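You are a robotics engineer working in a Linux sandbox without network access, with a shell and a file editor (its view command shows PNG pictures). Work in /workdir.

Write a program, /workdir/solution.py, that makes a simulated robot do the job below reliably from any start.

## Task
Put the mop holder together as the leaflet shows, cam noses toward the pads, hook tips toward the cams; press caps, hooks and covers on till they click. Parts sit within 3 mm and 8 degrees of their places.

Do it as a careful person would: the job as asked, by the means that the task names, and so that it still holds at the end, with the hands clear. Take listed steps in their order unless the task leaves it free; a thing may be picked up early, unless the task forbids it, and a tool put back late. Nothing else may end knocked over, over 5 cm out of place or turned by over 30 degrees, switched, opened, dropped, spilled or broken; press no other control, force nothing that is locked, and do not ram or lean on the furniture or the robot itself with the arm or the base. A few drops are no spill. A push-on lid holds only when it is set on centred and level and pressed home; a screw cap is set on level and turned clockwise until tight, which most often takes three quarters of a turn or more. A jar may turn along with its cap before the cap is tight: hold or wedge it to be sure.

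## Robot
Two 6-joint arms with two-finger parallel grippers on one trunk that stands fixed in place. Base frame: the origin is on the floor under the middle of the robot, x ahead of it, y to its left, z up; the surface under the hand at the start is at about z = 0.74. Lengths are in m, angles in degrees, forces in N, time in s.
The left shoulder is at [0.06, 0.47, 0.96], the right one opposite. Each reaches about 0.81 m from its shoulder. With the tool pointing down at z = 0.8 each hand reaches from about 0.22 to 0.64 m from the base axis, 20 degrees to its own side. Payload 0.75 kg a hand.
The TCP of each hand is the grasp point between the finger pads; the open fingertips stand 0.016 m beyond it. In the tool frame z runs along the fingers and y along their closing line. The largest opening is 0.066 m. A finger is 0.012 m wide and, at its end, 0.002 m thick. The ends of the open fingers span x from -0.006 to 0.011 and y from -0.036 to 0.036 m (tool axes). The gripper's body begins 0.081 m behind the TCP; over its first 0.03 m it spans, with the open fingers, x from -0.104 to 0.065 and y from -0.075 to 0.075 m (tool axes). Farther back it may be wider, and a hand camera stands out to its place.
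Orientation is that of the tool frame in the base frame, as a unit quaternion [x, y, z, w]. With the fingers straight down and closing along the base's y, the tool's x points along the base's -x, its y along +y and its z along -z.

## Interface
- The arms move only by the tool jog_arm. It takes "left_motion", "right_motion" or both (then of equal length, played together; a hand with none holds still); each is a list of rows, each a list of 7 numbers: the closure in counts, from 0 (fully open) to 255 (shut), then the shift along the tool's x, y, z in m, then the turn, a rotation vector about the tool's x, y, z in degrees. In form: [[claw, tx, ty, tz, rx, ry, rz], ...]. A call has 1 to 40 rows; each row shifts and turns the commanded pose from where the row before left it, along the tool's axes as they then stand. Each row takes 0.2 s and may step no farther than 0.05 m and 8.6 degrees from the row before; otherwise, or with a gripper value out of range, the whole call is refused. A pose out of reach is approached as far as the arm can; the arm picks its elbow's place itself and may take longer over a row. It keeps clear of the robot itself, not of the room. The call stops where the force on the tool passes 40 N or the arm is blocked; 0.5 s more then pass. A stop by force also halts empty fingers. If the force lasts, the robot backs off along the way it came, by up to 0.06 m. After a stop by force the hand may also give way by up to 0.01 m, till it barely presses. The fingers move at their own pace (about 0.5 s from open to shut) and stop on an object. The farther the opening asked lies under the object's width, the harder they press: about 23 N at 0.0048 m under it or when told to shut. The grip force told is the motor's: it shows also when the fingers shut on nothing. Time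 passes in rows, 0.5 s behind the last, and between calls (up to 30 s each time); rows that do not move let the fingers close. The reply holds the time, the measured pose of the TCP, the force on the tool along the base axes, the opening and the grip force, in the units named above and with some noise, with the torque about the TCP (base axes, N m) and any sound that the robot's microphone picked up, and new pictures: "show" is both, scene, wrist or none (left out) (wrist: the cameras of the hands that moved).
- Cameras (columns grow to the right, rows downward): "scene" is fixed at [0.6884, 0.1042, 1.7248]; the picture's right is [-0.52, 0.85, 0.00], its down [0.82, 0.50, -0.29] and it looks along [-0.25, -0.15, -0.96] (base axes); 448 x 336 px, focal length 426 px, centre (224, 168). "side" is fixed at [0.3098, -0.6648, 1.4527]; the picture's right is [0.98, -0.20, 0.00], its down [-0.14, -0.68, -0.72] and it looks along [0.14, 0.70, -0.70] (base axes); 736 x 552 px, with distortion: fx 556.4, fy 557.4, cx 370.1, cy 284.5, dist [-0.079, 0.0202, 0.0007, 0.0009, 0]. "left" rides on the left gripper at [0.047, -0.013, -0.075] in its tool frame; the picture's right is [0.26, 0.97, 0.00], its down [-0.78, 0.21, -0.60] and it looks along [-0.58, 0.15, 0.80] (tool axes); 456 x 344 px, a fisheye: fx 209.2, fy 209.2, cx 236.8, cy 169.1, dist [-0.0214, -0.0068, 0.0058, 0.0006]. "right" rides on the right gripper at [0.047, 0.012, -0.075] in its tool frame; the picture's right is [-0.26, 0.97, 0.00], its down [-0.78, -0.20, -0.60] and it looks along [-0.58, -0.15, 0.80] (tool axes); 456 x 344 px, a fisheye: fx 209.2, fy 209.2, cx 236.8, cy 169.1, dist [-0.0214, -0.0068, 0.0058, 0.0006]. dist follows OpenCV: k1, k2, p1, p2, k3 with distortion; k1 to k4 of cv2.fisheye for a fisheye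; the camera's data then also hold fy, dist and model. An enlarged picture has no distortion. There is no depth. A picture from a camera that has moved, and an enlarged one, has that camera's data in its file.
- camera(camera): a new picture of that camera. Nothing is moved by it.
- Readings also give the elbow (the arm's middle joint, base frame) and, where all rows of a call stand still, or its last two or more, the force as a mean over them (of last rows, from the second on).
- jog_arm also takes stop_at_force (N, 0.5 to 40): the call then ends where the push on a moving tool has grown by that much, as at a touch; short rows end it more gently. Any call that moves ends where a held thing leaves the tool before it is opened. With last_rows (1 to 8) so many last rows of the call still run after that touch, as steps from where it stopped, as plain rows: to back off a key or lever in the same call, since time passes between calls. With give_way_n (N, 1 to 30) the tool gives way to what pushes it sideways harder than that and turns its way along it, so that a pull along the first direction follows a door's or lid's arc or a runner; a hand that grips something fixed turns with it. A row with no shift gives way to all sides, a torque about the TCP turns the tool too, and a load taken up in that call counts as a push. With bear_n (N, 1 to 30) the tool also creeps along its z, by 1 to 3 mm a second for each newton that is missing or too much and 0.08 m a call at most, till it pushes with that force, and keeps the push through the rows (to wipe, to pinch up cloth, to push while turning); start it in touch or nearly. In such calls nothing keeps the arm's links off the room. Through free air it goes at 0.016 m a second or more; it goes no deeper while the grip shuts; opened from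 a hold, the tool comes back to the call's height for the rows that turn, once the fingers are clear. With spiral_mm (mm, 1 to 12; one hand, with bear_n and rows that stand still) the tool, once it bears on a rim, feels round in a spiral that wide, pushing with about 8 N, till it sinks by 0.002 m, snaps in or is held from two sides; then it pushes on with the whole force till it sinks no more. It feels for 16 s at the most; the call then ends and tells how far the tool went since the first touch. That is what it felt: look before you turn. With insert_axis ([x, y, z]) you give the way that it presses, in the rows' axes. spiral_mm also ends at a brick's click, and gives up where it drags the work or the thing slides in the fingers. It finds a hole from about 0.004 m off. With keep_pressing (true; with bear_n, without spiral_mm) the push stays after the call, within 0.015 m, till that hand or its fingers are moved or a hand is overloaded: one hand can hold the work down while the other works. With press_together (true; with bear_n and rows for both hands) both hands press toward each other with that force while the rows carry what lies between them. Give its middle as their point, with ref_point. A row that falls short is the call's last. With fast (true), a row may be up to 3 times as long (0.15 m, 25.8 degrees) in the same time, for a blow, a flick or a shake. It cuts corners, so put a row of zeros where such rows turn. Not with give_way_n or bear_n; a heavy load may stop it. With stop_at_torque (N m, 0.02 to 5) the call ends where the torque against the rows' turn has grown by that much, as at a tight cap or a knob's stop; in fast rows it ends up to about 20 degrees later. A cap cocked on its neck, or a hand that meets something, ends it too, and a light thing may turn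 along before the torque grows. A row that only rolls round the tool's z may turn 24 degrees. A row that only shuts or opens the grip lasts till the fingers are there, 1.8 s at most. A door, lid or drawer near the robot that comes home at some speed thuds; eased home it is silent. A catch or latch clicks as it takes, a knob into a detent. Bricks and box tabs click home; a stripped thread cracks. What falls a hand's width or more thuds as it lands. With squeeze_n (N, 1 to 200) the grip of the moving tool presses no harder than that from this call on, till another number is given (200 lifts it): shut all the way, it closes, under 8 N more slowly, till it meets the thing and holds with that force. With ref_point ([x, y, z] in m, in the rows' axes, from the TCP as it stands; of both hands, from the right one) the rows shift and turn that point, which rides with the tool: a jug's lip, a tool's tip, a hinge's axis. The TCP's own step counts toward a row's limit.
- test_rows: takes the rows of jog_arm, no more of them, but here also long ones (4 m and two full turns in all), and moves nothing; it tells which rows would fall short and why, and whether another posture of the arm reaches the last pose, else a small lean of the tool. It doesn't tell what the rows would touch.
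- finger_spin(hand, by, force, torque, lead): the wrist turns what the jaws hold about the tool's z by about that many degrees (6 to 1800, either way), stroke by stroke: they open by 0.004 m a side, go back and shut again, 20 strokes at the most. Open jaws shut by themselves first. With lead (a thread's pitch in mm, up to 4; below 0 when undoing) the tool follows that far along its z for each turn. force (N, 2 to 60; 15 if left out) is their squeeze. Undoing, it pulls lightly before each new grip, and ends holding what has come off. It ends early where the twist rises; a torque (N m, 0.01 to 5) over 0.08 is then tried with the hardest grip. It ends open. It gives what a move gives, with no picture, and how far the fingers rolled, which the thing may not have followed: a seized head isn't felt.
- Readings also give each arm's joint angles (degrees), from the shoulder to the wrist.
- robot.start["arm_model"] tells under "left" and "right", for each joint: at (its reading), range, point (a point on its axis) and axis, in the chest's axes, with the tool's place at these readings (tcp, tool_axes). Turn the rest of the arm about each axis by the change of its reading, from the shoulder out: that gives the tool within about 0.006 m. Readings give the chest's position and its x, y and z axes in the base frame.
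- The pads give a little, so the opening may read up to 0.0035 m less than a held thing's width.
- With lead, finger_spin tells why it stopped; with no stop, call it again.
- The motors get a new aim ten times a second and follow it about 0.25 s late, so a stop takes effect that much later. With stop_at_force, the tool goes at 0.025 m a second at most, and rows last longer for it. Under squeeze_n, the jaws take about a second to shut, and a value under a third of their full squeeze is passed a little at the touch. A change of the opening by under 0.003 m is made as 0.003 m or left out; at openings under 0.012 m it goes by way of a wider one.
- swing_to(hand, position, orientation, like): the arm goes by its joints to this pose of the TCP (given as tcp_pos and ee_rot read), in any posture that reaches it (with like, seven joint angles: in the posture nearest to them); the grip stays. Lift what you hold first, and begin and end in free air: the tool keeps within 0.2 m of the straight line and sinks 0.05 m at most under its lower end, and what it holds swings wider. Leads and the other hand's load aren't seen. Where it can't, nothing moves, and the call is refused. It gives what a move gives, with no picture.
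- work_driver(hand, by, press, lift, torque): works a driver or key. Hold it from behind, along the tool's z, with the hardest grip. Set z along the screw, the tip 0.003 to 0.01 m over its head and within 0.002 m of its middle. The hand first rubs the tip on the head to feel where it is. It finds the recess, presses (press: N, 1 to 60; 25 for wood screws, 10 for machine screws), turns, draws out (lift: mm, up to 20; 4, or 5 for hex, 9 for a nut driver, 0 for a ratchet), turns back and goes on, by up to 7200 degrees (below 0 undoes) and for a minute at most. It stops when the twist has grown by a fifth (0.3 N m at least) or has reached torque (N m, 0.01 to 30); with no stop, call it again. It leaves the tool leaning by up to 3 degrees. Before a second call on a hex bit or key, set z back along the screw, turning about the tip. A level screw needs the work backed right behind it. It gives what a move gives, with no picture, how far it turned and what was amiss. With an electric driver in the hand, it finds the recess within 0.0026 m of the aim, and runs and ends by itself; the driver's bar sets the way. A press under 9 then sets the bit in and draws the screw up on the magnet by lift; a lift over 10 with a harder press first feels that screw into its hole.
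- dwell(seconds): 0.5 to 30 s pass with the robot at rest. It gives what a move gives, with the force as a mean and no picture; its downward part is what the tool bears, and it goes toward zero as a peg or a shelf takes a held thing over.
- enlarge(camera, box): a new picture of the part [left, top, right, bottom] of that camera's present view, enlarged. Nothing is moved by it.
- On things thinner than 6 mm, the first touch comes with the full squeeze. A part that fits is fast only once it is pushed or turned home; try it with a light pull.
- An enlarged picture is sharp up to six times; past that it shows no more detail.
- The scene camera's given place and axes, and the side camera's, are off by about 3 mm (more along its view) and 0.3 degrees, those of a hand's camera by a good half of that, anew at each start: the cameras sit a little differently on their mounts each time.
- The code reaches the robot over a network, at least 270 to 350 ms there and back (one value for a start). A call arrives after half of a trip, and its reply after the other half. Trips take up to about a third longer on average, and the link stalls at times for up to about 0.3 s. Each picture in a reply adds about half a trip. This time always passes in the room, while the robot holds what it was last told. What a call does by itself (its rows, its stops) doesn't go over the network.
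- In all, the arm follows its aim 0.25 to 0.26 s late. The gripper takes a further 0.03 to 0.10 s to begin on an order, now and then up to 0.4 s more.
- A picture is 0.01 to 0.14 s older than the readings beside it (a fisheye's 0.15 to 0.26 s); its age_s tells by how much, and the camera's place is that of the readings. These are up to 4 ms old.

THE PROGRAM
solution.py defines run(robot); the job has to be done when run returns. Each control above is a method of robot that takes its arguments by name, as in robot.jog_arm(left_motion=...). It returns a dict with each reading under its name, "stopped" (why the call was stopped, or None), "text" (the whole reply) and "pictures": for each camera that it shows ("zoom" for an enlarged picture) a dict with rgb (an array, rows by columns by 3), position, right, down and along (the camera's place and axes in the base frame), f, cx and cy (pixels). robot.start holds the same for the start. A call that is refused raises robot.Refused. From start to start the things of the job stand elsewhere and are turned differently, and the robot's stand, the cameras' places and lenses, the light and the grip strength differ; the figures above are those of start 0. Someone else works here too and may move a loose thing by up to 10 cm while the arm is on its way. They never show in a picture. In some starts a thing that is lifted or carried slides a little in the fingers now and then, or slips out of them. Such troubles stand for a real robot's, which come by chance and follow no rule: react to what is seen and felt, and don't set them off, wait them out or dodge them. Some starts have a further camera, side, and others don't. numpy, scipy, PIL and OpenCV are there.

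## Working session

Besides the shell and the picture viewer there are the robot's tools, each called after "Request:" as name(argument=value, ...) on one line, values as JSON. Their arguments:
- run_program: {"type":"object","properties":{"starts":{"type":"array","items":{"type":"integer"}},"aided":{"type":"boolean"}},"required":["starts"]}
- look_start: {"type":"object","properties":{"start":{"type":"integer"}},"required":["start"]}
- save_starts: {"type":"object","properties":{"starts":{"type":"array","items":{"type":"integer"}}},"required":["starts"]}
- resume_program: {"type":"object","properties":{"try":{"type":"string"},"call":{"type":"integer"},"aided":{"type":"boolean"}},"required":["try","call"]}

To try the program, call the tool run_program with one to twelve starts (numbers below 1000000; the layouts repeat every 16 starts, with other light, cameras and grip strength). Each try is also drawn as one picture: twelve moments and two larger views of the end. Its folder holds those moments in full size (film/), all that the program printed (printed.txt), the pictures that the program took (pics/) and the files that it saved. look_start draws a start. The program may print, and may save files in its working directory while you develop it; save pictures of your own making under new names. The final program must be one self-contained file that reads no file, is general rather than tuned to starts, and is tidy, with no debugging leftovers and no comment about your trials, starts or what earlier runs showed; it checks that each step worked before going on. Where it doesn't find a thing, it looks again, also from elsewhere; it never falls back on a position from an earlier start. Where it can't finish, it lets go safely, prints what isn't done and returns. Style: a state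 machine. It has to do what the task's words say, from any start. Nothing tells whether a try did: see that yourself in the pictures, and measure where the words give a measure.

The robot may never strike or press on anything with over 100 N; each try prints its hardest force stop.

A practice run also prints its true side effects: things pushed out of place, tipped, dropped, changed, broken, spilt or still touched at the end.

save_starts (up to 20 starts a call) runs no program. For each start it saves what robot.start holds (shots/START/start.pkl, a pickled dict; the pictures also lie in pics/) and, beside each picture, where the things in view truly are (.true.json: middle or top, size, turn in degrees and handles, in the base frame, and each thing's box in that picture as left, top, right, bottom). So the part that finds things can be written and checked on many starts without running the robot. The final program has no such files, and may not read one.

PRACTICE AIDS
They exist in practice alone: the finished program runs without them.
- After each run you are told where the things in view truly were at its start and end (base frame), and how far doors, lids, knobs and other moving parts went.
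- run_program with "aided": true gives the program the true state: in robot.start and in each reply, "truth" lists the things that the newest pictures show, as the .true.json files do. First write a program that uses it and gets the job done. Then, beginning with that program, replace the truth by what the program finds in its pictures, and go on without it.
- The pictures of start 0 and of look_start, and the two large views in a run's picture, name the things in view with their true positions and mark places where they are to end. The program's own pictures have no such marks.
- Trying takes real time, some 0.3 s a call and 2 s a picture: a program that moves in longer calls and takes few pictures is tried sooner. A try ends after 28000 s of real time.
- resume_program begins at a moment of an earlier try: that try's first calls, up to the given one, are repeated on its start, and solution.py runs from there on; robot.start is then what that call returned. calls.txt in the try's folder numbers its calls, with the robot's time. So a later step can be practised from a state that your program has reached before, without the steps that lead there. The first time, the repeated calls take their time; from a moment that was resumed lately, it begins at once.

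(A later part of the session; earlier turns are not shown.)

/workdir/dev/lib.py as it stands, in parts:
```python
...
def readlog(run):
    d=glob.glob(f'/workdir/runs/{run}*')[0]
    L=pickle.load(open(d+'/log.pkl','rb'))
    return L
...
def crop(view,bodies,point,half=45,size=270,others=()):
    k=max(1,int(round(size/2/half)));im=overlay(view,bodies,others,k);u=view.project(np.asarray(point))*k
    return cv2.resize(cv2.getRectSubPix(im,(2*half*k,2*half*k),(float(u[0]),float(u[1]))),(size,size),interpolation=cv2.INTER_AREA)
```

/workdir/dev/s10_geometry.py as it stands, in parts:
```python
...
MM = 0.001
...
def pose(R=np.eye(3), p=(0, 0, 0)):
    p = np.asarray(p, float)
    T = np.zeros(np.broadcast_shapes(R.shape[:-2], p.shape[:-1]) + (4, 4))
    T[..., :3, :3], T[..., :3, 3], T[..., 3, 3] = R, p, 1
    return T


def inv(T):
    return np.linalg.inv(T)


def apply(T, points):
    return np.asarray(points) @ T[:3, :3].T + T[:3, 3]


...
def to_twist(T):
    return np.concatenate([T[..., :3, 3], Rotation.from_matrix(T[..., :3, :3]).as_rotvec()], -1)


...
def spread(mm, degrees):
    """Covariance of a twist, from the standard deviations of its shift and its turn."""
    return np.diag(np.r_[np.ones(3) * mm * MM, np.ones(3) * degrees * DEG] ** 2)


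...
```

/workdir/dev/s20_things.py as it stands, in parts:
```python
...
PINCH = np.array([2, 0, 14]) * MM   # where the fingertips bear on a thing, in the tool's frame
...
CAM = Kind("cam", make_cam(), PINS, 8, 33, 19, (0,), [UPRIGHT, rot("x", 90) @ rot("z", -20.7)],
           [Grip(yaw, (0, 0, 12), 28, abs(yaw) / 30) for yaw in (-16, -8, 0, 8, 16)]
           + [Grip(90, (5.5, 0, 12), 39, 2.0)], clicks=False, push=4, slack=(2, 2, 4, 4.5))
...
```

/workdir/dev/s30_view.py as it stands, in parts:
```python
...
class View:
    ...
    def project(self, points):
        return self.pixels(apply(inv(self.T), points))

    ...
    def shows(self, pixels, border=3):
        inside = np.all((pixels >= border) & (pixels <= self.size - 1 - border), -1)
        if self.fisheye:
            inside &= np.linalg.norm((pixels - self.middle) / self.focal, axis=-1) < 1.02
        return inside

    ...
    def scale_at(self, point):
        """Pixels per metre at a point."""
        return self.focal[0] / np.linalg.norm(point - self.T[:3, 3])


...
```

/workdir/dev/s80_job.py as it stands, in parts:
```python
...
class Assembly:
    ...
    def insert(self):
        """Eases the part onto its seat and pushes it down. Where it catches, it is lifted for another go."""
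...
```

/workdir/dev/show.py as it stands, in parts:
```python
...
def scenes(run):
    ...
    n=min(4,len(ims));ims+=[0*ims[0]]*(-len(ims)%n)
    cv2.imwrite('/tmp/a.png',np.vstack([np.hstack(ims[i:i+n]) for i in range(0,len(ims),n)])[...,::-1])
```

```bash
cd /workdir/runs; awk '$1>=470' 028_start215/trace.txt | grep -v "ease err" | sed 's/  */ /g; s/cha=//; s/fixed=//; s/push newtons=/N/; s/height=/h/; s/force=//' | cut -c1-120 | grep -vE " (CHOOSE|CARRY|LIFT|CHECK_HOLD|RELEASE|GRASP) |kind=cam" | awk '{ $2=""; printf "%s |", $0} END{print ""}'; cd ../dev; sed -n '/^class Calibration/,$p' s40_kinematics.py; sed -n '/^def from_twist/,/^def adjoint/p' s10_geometry.py
```

```text
470  fix [4.6 -2.7 -0.1 -0.3 -0.5 -0.3] |470  held o0.96 s0.81 v0.96 [-0.0 0.0 0.1 -0.1 0.0 0.0] True chi=0.04 |470  INSERT |474  fix [-0.4 -0.3 -0.5 -0.1 0.0 -0.1] |474  held o0.92 s0.79 v0.97 [-0.0 0.0 0.0 -0.1 0.1 -0.0] True chi=0.01 |481  in err=[0.2 0.0 -0.2 0.1 0.3 0.3] |482  N4 h1.7 [4.0 5.6 12.8] |483  N9 h1.5 [5.3 5.5 16.7] |484  N14 h1.0 [-4.0 -3.3 18.8] |485  N19 h-2.4 [1.9 1.4 21.6] |489  VERIFY |491  fix [0.1 -0.0 0.2 0.0 -0.1 -0.0] |491  review kind=cap o0.91 s0.97 v0.99 misfit=[0.3 1.1 0.2 0.0] rival=-0.01 |491  PRESS |494  REFIND_RAIL |498  fix [-0.3 0.2 0.4 -0.1 -0.1 0.0] |498  INSPECT |501  fix [-0.4 -0.1 1.6 -0.4 0.4 0.1] |501  review kind=cap o0.89 s0.89 v0.98 misfit=[0.2 0.9 0.2 0.0] rival=0.02 |507  fix [2.5 1.7 -0.5 -1.3 -0.1 -0.5] |507  PRESS |522  N4 h-11.4 [2.8 2.3 4.3] |525  VERIFY |527  fix [4.0 -3.7 1.1 0.6 -0.2 -0.0] |527  review kind=cap o0.88 s0.65 v0.95 misfit=[9.4 3.6 14.5 3.2] rival=0.85 |527  BAD SEAT kind=cap |527  APPROACH cap at [69. 16. 43.] -> 80 right c8.5 w21 tilt -16>-30 q[ 35. 58. 52. 26. 54. 110.] |530  saw parts=[('cap', 67, 24, 47)] |530  hover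 o0.90 s0.93 v0.90 [0.2 6.6 4.6 -16.9 -8.3 -4.8] False |530  APPROACH cap at [67. 24. 47.] -> 80 left c10.6 w21 tilt 18>35 q[47. 58. 51. -1. 33. 3.] |536  fix [4.8 4.3 -0.8 1.0 -0.1 0.5] |536  saw parts=[('cap', 80, 15, 42)] |536  PRESS |542  REFIND_RAIL |546  fix [-1.4 0.7 -1.3 -0.5 -0.7 -0.2] |546  INSPECT |549  fix [-1.5 0.3 1.2 -0.3 0.5 0.0] |549  review kind=cap o0.90 s0.97 v0.96 misfit=[0.3 0.8 0.2 0.0] rival=0.00 |555  fix [-2.3 0.1 0.5 -0.2 -0.3 0.1] |555  PRESS |570  N4 h-8.8 [1.4 1.9 2.8] |573  VERIFY |575  REFIND_RAIL |579  fix [-0.1 -0.5 -1.3 0.3 -0.1 0.1] |579  INSPECT |582  fix [-0.1 0.7 1.3 -0.3 0.4 -0.1] |582  review kind=cap o0.90 s0.89 v0.99 misfit=[0.4 0.8 0.2 0.0] rival=0.02 |588  fix [-0.5 -0.1 0.4 0.1 0.1 0.0] |588  PRESS |603  N4 h-1.0 [-9.1 -10.3 8.2] |604  N9 h-13.6 [0.4 1.7 6.4] |607  VERIFY |609  REFIND_RAIL |613  fix [-0.4 -0.7 -1.4 0.3 -0.3 0.1] |613  INSPECT |616  fix [-0.1 1.1 1.1 -0.1 0.3 -0.2] |616  review kind=cap o0.90 s0.97 v0.99 misfit=[0.3 1.0 0.2 0.0] rival=-0.00 |622  fix [-0.2 0.3 -0.0 -0.1 0.0 0.0] |
class Calibration:
    """Kalman estimate of the errors of joint zeros, joint scales, the arm's base and its tool."""

    def __init__(self, chain):
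        self.chain = chain
        self.values = np.zeros(24)
        deviations = np.r_[1, 1, 1, 2.5, 2.5, 2.5, [0.004] * 6,
                           [5 * MM] * 3, [0.4 * DEG] * 3, [2 * MM] * 3, [0.5 * DEG] * 3]
        self.covariance = np.diag(deviations ** 2)

    def hand(self, joints, values=None):
        zero, scale, base, tool = np.split(self.values if values is None else values, 4)
        return from_twist(base) @ self.chain.tool(joints * (1 + scale) + zero) @ from_twist(tool)

    def joints(self, T):
        zero, scale, base, tool = np.split(self.values, 4)
        return (self.chain.joints(inv(from_twist(base)) @ T @ inv(from_twist(tool))) - zero) / (1 + scale)

    def _jacobian(self, joints):
        moved = np.array([self.hand(joints, self.values + step) for step in np.eye(24) * 1e-6])
        return to_twist(inv(self.hand(joints)) @ moved).T / 1e-6

    def doubt(self, joints):
        """Covariance of the hand's predicted pose, as a twist in its own frame."""
        H = self._jacobian(joints)
        return H @ self.covariance @ H.T

    def loosen(self, base=0.0, tool=0.0):
        self.covariance[12:18, 12:18] += base
        self.covariance[18:, 18:] += tool

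    def learn(self, joints, seen, covariance):
        H = self._jacobian(joints)
        gain = self.covariance @ H.T @ np.linalg.inv(H @ self.covariance @ H.T + covariance)
        self.values = self.values + gain @ to_twist(inv(self.hand(joints)) @ seen)
        self.covariance = self.covariance - gain @ H @ self.covariance
        self.covariance = (self.covariance + self.covariance.T) / 2


def within_limits(joints, margin=0.0):
    return np.all((joints >= JOINT_LOW + margin) & (joints <= JOINT_HIGH - margin), -1)


def posture_cost(calibration, T):
    """How awkward hand poses are for an arm; infinite where it can't take them."""
    q = calibration.joints(T)
    lean = angle_between(T[..., :3, 2], -UP)
    cost = (lean / 35) ** 2 + (np.maximum(50 - q[..., 2], 0) / 16) ** 2
    cost += (np.maximum(q[..., 1] - 58, 0) / 6) ** 2 + (np.maximum(30 - q[..., 4], 0) / 12) ** 2
    cost += (q[..., 5] / 250) ** 2 + (np.maximum(np.abs(q[..., 5]) - 150, 0) / 12) ** 2
    return np.where(within_limits(q) & (lean < 62), cost, np.inf)
def from_twist(twist):
    return pose(Rotation.from_rotvec(twist[3:]).as_matrix(), twist[:3])


def to_twist(T):
    return np.concatenate([T[..., :3, 3], Rotation.from_matrix(T[..., :3, :3]).as_rotvec()], -1)


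def steps_through(poses):
    return to_twist(inv(poses[:-1]) @ poses[1:])


def sizes(twists):
    """The length of each twist's shift and the angle of its turn."""
    return np.linalg.norm(twists.reshape(-1, 2, 3), axis=2)


def angle_between(a, b):
    return np.arccos(np.clip(np.sum(unit(a) * unit(b), -1), -1, 1)) / DEG


def heading(T):
    return np.arctan2(T[1, 0], T[0, 0]) / DEG


def spread(mm, degrees):
    """Covariance of a twist, from the standard deviations of its shift and its turn."""
    return np.diag(np.r_[np.ones(3) * mm * MM, np.ones(3) * degrees * DEG] ** 2)


def adjoint(T):
```

```bash
cd /workdir/dev; cat > q8.py <<'E'
from show import *
run,x=sys.argv[1],float(sys.argv[2]);a,b=int(sys.argv[3]),int(sys.argv[4])
S=scenes(run);ims=[]
for c,e in sorted(S.items()):
    if not a<=c<=b: continue
    v=e['view'];p=apply(e['rail'],np.array([x,16,30])*MM);u=v.project(p)
    if not v.shows(u,-20): continue
    T=e['rail']@pose(p=np.array([x,16,8])*MM)
    im=crop(v,[(CAM.shape,T)],p,max(20,int(40*MM*v.scale_at(p))),200,e['hb']);cv2.putText(im,str(c),(3,14),0,.5,(255,255,0));ims.append(im)
n=6;ims+=[0*ims[0]]*(-len(ims)%n)
cv2.imwrite('/tmp/a.png',np.vstack([np.hstack(ims[i:i+n]) for i in range(0,len(ims),n)])[...,::-1])
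E
python3 q8.py 028_start215 80 70 340
```

```text
(no output)
```

View /tmp/a.png

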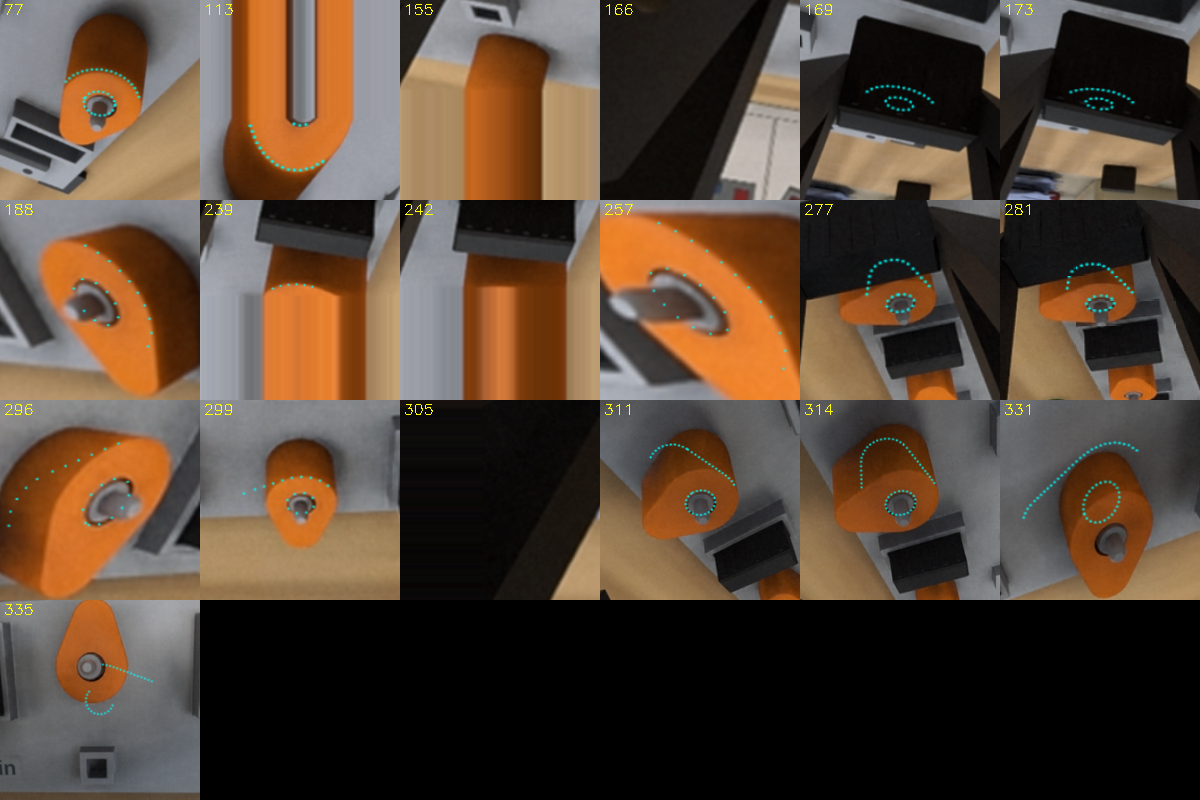

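```bash
cd /workdir/dev; ls ../runs/028_start215/film; cat > q9.py <<'E'
from show import *
import snap
E
cat snap.py | head -30; python3 - <<'E'
import sys; sys.path.insert(0,'/workdir/dev')
from show import *
L=readlog('028_start215')
for e in L:
    if e['tag']=='call' and 323<=e['call']<=328:
        r=e['r'];rows=np.array(e['kw'].get('right_motion',[[0]*7]))
        T=pose(Rotation.from_quat(r['right_ee_rot']).as_matrix(),r['right_tcp_pos'])
        print(e['call'],len(rows),'pinch',apply(T,PINCH)*1000,'F',r['right_contact_force'],'gap',r['right_finger_gap'],'q',r['right_joint angles'])
import glob
fs=sorted(glob.glob('/workdir/runs/028_start215/film/*'))
ims=[cv2.imread(f) for f in fs[3:8]]
print(ims[0].shape)
h,w=ims[0].shape[:2]
cv2.imwrite('/tmp/a.png',np.hstack([cv2.resize(i[int(.35*h):int(.8*h),int(.3*w):int(.55*w)],None,fx=250/(.25*w),fy=250/(.25*w),interpolation=cv2.INTER_CUBIC) for i in ims]))
E
```

```text
00_0s.png
01_33s.png
02_71s.png
03_112s.png
04_168s.png
05_237s.png
06_379s.png
07_525s.png
08_689s.png
09_809s.png
10_946s.png
11_1081s.png
from lib import *
import io,base64,zlib
def restore(text):
    class Un(pickle.Unpickler):
        def persistent_load(s,p): return globals()[p[1]] if p[0]=='global' else None
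    return Un(io.BytesIO(zlib.decompress(base64.b64decode(text)))).load()
def snaps(run,state=None): return [(e['call'],restore(e['text'])[0]) for e in readlog(run) if e['tag']=='snap' and state in(None,e['state'])]
323 1 pinch [533.23 -29.33 764.9 ] F [-13.0, -10.8, 4.0] gap 0.0364 q [36.4, 61.7, 0.0, 46.9, 25.3, 54.8, -65.6]
324 12 pinch [516.8  -24.84 767.27] F [-1.0, 5.5, -2.2] gap 0.0184 q [51.9, 58.6, 0.0, 53.7, -31.0, 51.5, 64.9]
325 2 pinch [519.18 -23.93 769.45] F [-19.6, -12.8, 1.2] gap 0.018 q [51.9, 58.6, 0.0, 53.6, -31.6, 51.2, 64.3]
326 1 pinch [529.3  -20.92 774.2 ] F [-18.6, -11.4, 3.6] gap 0.0176 q [51.3, 58.9, 0.0, 52.6, -32.2, 49.8, 63.6]
327 1 pinch [556.84 -60.33 772.77] F [2.8, 3.9, 0.0] gap 0.0 q [47.4, 58.5, 0.0, 53.7, -33.1, 50.4, 65.1]
328 1 pinch [554.3  -55.91 773.6 ] F [3.3, 5.0, -1.0] gap 0.0097 q [47.8, 58.5, 0.0, 53.6, -33.1, 50.3, 65.3]
(400, 640, 3)
```

View /tmp/a.png

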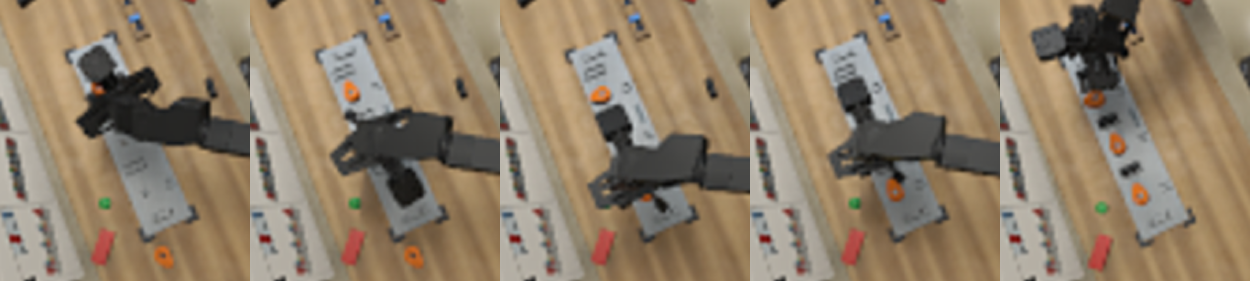

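```bash
cd /workdir/dev; cat s50_planning.py; grep -n "JOINT_LOW\b.*=" s40_kinematics.py
```

```text
# ---------------------------------------------------------------------------
# Clearances, and planning who takes a part how
# ---------------------------------------------------------------------------

MAX_GAP = 0.066


def gaps_round(span):
    """Openings of the fingers round a part, from the narrowest that will do to the one preferred."""
    return np.minimum(span + np.array([5, 9, 14]) * MM, MAX_GAP)


@functools.lru_cache(maxsize=200)
def surface_points(shape, spacing):
    """Points spread over a shape, about this far apart."""
    points = []
    for solid in shape.solids:
        bottom, top = (0 * ring + ring.mean(0) for ring in solid.rings[[0, -1]])
        for low, high in zip([bottom, *solid.rings], [*solid.rings, top]):
            for ring in np.linspace(low, high, 2 + int(np.abs(high - low).max() / spacing)):
                for a, b in zip(ring, np.roll(ring, -1, 0)):
                    count = 1 + int(np.linalg.norm(b - a) / spacing)
                    points.append(np.linspace(a, b, count, endpoint=False))
    return np.vstack(points)


@functools.lru_cache(maxsize=None)
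def hand_points(side, gap_mm):
    """Points on the fingers' ends, and on the rest of the hand."""
    gap = gap_mm * MM
    rest = np.vstack([surface_points(palm_shape(gap), 16 * MM), camera_shape(side).points])
    return surface_points(finger_shape(gap), 6 * MM), rest[rest[:, 2] > -0.15]


@functools.lru_cache(maxsize=None)
def shallow_pinches(shape):
    """Grasps from all sides across each axis of a shape, and their widths."""
    points, found = surface_points(shape, 2 * MM) - shape.centre, []
    for axes, tilt, flip in itertools.product((UPRIGHT, rot("z", 90), rot("x", 90)), range(0, 360, 10), (0, 180)):
        R = axes @ rot("y", tilt) @ rot("z", flip)
        x, y, z = (points @ R).T / MM
        for aside, depth in itertools.product((-8, 0, 8), (5, 9)):
            level = z.min(initial=np.inf, where=np.abs(x - aside) < 3) + depth
            pinched = y[np.hypot(x - aside, z - level) < 3]
            if len(pinched) and np.ptp(pinched) > np.ptp(y) - 1:
                tcp = shape.centre + R @ (np.array([aside, 0, level]) * MM - PINCH)
                found.append((pose(R, tcp), round(np.ptp(y)) * MM))
    return [np.array(column) for column in zip(*found)]


class Terrain:
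    """Heights of all that stands on the table, on a millimetre grid in the bench's frame."""

    CORNER, SIZE = np.array([-760, -480]), np.array([1520, 860])
    WIDENINGS = (1, 4, 14)
    SURROUNDINGS = Shape(block(BLACK, 130, 520, -9, 45, -495, 15), block(BLACK, 200, 520, -9, 150, -660, 15),
                         block(BLACK, 300, 520, -9, 65, 610, 15))
    PLATFORM = Shape(block(BLACK, 600, 1400, 800, 835, -110, 0))

    def __init__(self, bench, bodies):
        self.to_bench = inv(bench)
        fixed = [(BENCH, bench), (self.SURROUNDINGS, bench), (self.PLATFORM, np.eye(4))]
        outlines = [apply(self.to_bench @ T, solid.points)
                    for shape, T in fixed + bodies for solid in shape.solids]
        behind = (np.arange(self.SIZE[1]) + self.CORNER[1]) * MM - BOARD_HIGH[1]
        self.heights = {}
        for widening in self.WIDENINGS:
            grid = np.full(self.SIZE[::-1], -9 * MM, np.float32)
            for points in sorted(outlines, key=lambda p: p[:, 2].max()):
                hull = cv2.convexHull(np.rint(points[:, :2] / MM - self.CORNER).astype(np.int32))
                top = float(points[:, 2].max())
                cv2.fillConvexPoly(grid, hull, top)
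                cv2.polylines(grid, [hull], True, top, 2 * widening)
            leaflet = 1.75 * (behind + (widening - 12) * MM) - 9 * MM
            self.heights[widening] = np.maximum(grid, leaflet[:, None].astype(np.float32))

    def headroom(self, T, points, widening):
        """For each pose, the least height of the points over the terrain, its things widened so."""
        local = (self.to_bench @ T).astype(np.float32)
        at = local[..., :3, :3] @ points.T.astype(np.float32) + local[..., :3, 3:]
        x, y = (np.clip(at[..., i, :] / MM - self.CORNER[i] + 0.5, 0, self.SIZE[i] - 1).astype(int)
                for i in (0, 1))
        return (at[..., 2, :] - self.heights[widening][y, x]).min(-1)

    def hand_room(self, side, T, gap, roomy=False):
        """How far the hand could sink before it comes too close to something."""
        tips, rest = hand_points(side, int(round(gap / MM)))
        near, far = (4, 14) if roomy else (1, 4)
        return np.minimum(self.headroom(T, tips, near) - (2.0 if roomy else 0.8) * MM,
                          self.headroom(T, rest, far) - (12 if roomy else 4) * MM)

    def openings(self, side, T, span):
        """For each hand pose, how many of the ever wider openings round a part have room."""
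        return np.cumprod([self.hand_room(side, T, gap) >= 0 for gap in gaps_round(span)], 0).sum(0)

    def widest_gap(self, side, T, span):
        return gaps_round(span)[max(self.openings(side, T, span) - 1, 0)]

    def crowding(self, side, T, spans, letting_go):
        """Cost of hand poses round a part for lack of room; infinite where the hand would touch something."""
        cost = np.zeros(len(T))
        by_openings = np.array([np.inf, 0.4, 0.1, 0] if letting_go else [np.inf, 6, 2, 0])
        for span in np.unique(spans):
            same, gap = spans == span, gaps_round(span)[0 if letting_go else -1]
            cost[same] = by_openings[self.openings(side, T[same], span)]
            cost[same] += 1.5 * (self.hand_room(side, T[same], gap, roomy=True) < 0)
        return cost

    def free_spots(self, radius, near, count):
        """Middles of bare patches of the board, those nearest to a point first."""
        bare = (np.abs(self.heights[1]) < 0.5 * MM).astype(np.uint8)
        room = cv2.distanceTransform(bare, cv2.DIST_L2, 5)[::10, ::10] * MM
        rows, columns = np.nonzero(room > radius)
        local = (np.column_stack([columns, rows]) * 10 + self.CORNER) * MM
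        spots = apply(inv(self.to_bench), np.column_stack([local, np.zeros(len(local))]))
        merit = np.linalg.norm(spots[:, :2] - near[:2], axis=1) - 3 * np.minimum(room[rows, columns], 0.06)
        chosen = []
        for spot in spots[np.argsort(merit)]:
            if len(chosen) < count and all(np.linalg.norm(spot - other) > 0.045 for other in chosen):
                chosen.append(spot)
        return chosen


@dataclass
class Plan:
    """The next move of a part: this arm takes it with this grasp, to its seat or to a stopover."""
    arm: object
    grasp: np.ndarray
    width: float
    span: float
    goal: np.ndarray
    final: bool
    cost: float


class Planner:
    """Finds the cheapest chain of moves that brings a part to a seat.

    Where no one grasp of one arm will do, the part is set down on the board in between,
    which hands it to the other arm or turns it over.
    """

    MOVE_COST, SEAT_WEIGHT, MOST_MOVES, MOST_ROLL = 5.0, 2.0, 4, 0.45

    def __init__(self, arms, terrain, kind, seat):
        self.arms, self.terrain, self.kind = arms, terrain, kind
        self.seats = seat @ pose(rot("z", kind.turns))
        between = np.mean([arm.chain.shoulder for arm in arms], 0) + (0.32, 0, 0)
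        spots = terrain.free_spots(kind.shape.radius + 12 * MM, between, 4)
        self.stopovers = np.array([kind.lying(rot("z", yaw) @ rest, spot, spot[2]) for spot in spots
                                   for rest in kind.rests for yaw in range(0, 360, 20)]).reshape(-1, 4, 4)

    def hand_cost(self, arm, hands):
        """The postures' cost, and more for fingers that close aslant or hand poses like those that have failed."""
        cost = posture_cost(arm.calibration, hands) + 6 * np.abs(hands[:, 2, 1])
        for failed in arm.failures:
            near = np.linalg.norm(hands[:, :3, 3] - failed[:3, 3], axis=1) < 15 * MM
            cost += 2.0 * (near & (np.sum(hands[:, :3, :3] * failed[:3, :3], (1, 2)) > 2.85))
        return cost

    def grasp_costs(self, hands, most_roll):
        """The cost for each arm of each hand pose round a part, whatever stands near it."""
        fit = (hands[:, 2, 2] < -0.45) & (np.abs(hands[:, 2, 1]) < most_roll)
        cost = np.full((len(self.arms), len(hands)), np.inf)
        for arm, row in zip(self.arms, cost):
            row[fit] = self.hand_cost(arm, hands[fit])
        return cost

    def add_crowding(self, cost, hands, spans, letting_go=False):
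        for arm, row in zip(self.arms, cost):
            fit = np.isfinite(row)
            row[fit] += self.terrain.crowding(arm.side, hands[fit], spans[fit], letting_go)
        return cost

    def pickup_cost(self, start):
        hands = start @ self.kind.grasps
        return self.add_crowding(self.grasp_costs(hands, self.MOST_ROLL), hands, self.kind.spans).min()

    def from_table(self, start, fewest_moves=1):
        """The first move for a part that lies at start."""
        kind = self.kind
        places = np.vstack([start[None], self.seats, self.stopovers])
        is_seat = np.r_[False, [True] * len(self.seats), [False] * len(self.stopovers)].astype(bool)
        cost = np.array([self.grasp_costs(place @ kind.grasps, 0.12 if number else self.MOST_ROLL)
                         for number, place in enumerate(places)])
        weight = np.where(is_seat, self.SEAT_WEIGHT, 1.0)[:, None, None]
        unchecked = set(range(len(places)))
        while True:
            total, route, (a, g) = self._cheapest(cost * weight, is_seat, fewest_moves)
            if not np.isfinite(total):
                return None
            if not unchecked & set(route):
                return Plan(self.arms[a], kind.grasps[g], kind.widths[g], kind.spans[g], places[route[1]],
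                            is_seat[route[1]], total)
            for number in unchecked & set(route):
                unchecked.remove(number)
                self.add_crowding(cost[number], places[number] @ kind.grasps, kind.spans, is_seat[number])

    def _cheapest(self, cost, is_seat, fewest_moves):
        """Total cost, places passed and first (arm, grasp) of the best chain from place 0 to a seat."""
        flat = cost.reshape(len(cost), -1)
        own = np.tile(self.kind.costs, len(self.arms)) + self.MOVE_COST
        holding, origin = flat[0] + own, np.zeros(flat.shape[1], int)
        best, history = (np.inf, [0], (0, 0)), []
        for _ in range(self.MOST_MOVES):
            if holding.min() >= best[0]:
                break
            arriving = flat + holding
            history.append((origin, arriving.argmin(1)))
            arrived = arriving.min(1)
            end = np.where(is_seat, arrived, np.inf).argmin()
            if is_seat[end] and arrived[end] < best[0] and len(history) >= fewest_moves:
                route = [end]
                for came_from, held_by in reversed(history):
                    hold = held_by[route[0]]
                    route.insert(0, came_from[hold])
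                best = arrived[end], route, np.unravel_index(hold, cost.shape[1:])
            leaving = flat + np.where(is_seat, np.inf, arrived)[:, None]
            holding, origin = leaving.min(0) + own, leaving.argmin(0)
        return best

    def from_hand(self, plan, to_seat):
        """Where a part that is held by a plan's grasp can go: to its seat if it may, else to a stopover."""
        places = np.vstack([self.seats, self.stopovers])
        is_seat = np.arange(len(places)) < len(self.seats)
        hands = shifted(places @ plan.grasp, MM * UP)
        cost = self.hand_cost(plan.arm, hands) + np.where(is_seat, 0 if to_seat else np.inf, 20 - 5 * places[:, 2, 2])
        fit = np.isfinite(cost)
        cost[fit] += self.terrain.crowding(plan.arm.side, hands[fit], np.full(fit.sum(), plan.span), True)
        best = cost.argmin()
        return replace(plan, goal=places[best], final=is_seat[best]) if np.isfinite(cost[best]) else None

    def makeshift(self, start):
        """A move to a stopover by any pinch at all, for a part that can't be taken properly where it lies."""
        grasps, widths = shallow_pinches(self.kind.shape)
        cost = self.add_crowding(self.grasp_costs(start @ grasps, self.MOST_ROLL), start @ grasps, widths)
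        cost += np.linalg.norm((grasps @ pose(p=PINCH))[:, :3, 3] - self.kind.shape.centre, axis=1) / (4 * MM)
        cheapest = zip(*np.unravel_index(np.argsort(cost, None)[:min(np.isfinite(cost).sum(), 12)], cost.shape))
        holds = (Plan(self.arms[a], grasps[g], widths[g], widths[g], start, False, cost[a, g]) for a, g in cheapest)
        return next(filter(None, (self.from_hand(hold, to_seat=False) for hold in holds)), None)


def plan_press(arms, terrain, point):
    """The arm and hand pose with which to press the shut fingers down on a point, or None."""
    options = []
    for arm in arms:
        leans = Rotation.from_rotvec(np.arange(0, 36, 3)[:, None] * DEG * arm.chain.lean_axis(point)).as_matrix()
        R = (leans[:, None] @ rot("z", range(0, 360, 10)) @ rot("y", 180)).reshape(-1, 3, 3)
        hands = pose(R, point - R @ TIPS)
        cost = posture_cost(arm.calibration, hands) + 6 * np.abs(R[:, 2, 0]) + 2 * np.abs(R[:, 2, 1])
        raised = shifted(hands, 5 * MM * UP)
        cost += np.where(terrain.hand_room(arm.side, raised, 0) < 0, np.inf,
                         1.5 * (terrain.hand_room(arm.side, raised, 0, roomy=True) < 0))
        options.append((cost.min(), arm, hands[cost.argmin()]))
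    cost, arm, hand = min(options, key=lambda option: option[0])
    return (arm, hand) if np.isfinite(cost) else None
10:JOINT_LOW = np.array([-100, -60, 17, -110, 10, -168])
91:    return np.all((joints >= JOINT_LOW + margin) & (joints <= JOINT_HIGH - margin), -1)
```

```bash
cd /workdir/dev; cat > q9.py <<'E'
from lib import *
from multiprocessing import Pool
def one(run):
    out=[]
    for e in readlog(run):
        if e['tag']=='look' and np.abs(e['hand']-e['hand0']).max()>0:
            t=to_twist(inv(e['hand0'])@e['hand']);out.append((run,e['call'],t@np.linalg.solve(e['doubt']+spread(.8,.3),t),t@np.linalg.solve(e['doubt'],t),t*U))
    return out
if __name__=='__main__':
    runs=[os.path.basename(d) for r in ('023','024','026','027','028') for d in sorted(glob.glob(f'/workdir/runs/{r}_*')) if os.path.exists(d+'/log.pkl')]
    with Pool(2) as p: R=sum(p.map(one,runs,1),[])
    N=[r for r in R if r[0]!='028_start215'];c=np.array([r[2] for r in N]);print(len(c),np.percentile(c,[50,90,99,99.9,100]))
    for r in sorted(N,key=lambda r:-r[2])[:12]: print(r[0],r[1],'%.1f %.1f'%r[2:4],r[4])
    print([(r[1],round(r[2])) for r in R if r[0]=='028_start215' and r[1]>323])
E
OMP_NUM_THREADS=1 python3 q9.py
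```

```text
3783 [ 0.33  1.68  5.75 11.76 17.16]
023_start88 426 17.2 31.0 [-3.18  1.97 -0.89 -0.7  -1.02 -0.03]
028_start221 573 15.8 22.3 [-4.66 -2.49 -1.38  0.94  0.08 -0.38]
028_start221 235 15.0 23.8 [-1.19 -3.31  0.26 -1.11 -0.96  0.08]
023_start84 330 11.8 17.9 [ 1.88  4.1   0.16 -0.67 -0.02  0.34]
023_start88 404 11.7 18.2 [ 2.38 -2.83  0.36  0.79  0.73 -0.06]
024_start129 472 11.5 24.5 [ 3.39  0.48  1.85 -0.13  0.07 -0.06]
023_start82 59 11.3 14.3 [-0.62 -6.53  0.17  0.92  0.08 -0.48]
024_start129 469 11.3 20.4 [-1.91 -0.38 -2.67  0.14 -0.86  0.05]
024_start131 302 10.3 76.4 [-0.06 -0.43 -3.15  0.01  0.41  0.13]
023_start88 303 10.2 21.8 [ 1.44 -3.1  -0.26  0.3   0.05 -0.05]
028_start221 345 9.3 15.1 [2.87 1.54 2.5  0.09 0.03 0.23]
024_start131 708 8.8 12.9 [-3.16  2.73 -0.38 -0.23 -0.16 -0.17]
[(362, 16), (377, 56), (381, 2), (397, 0), (401, 38), (407, 36), (434, 14), (448, 8), (460, 1), (467, 10), (470, 16), (474, 1), (491, 0), (498, 0), (501, 4), (507, 11), (527, 16), (536, 20), (546, 5), (549, 3), (555, 4), (579, 1), (582, 3), (588, 0), (613, 2), (616, 3), (622, 0)]
```

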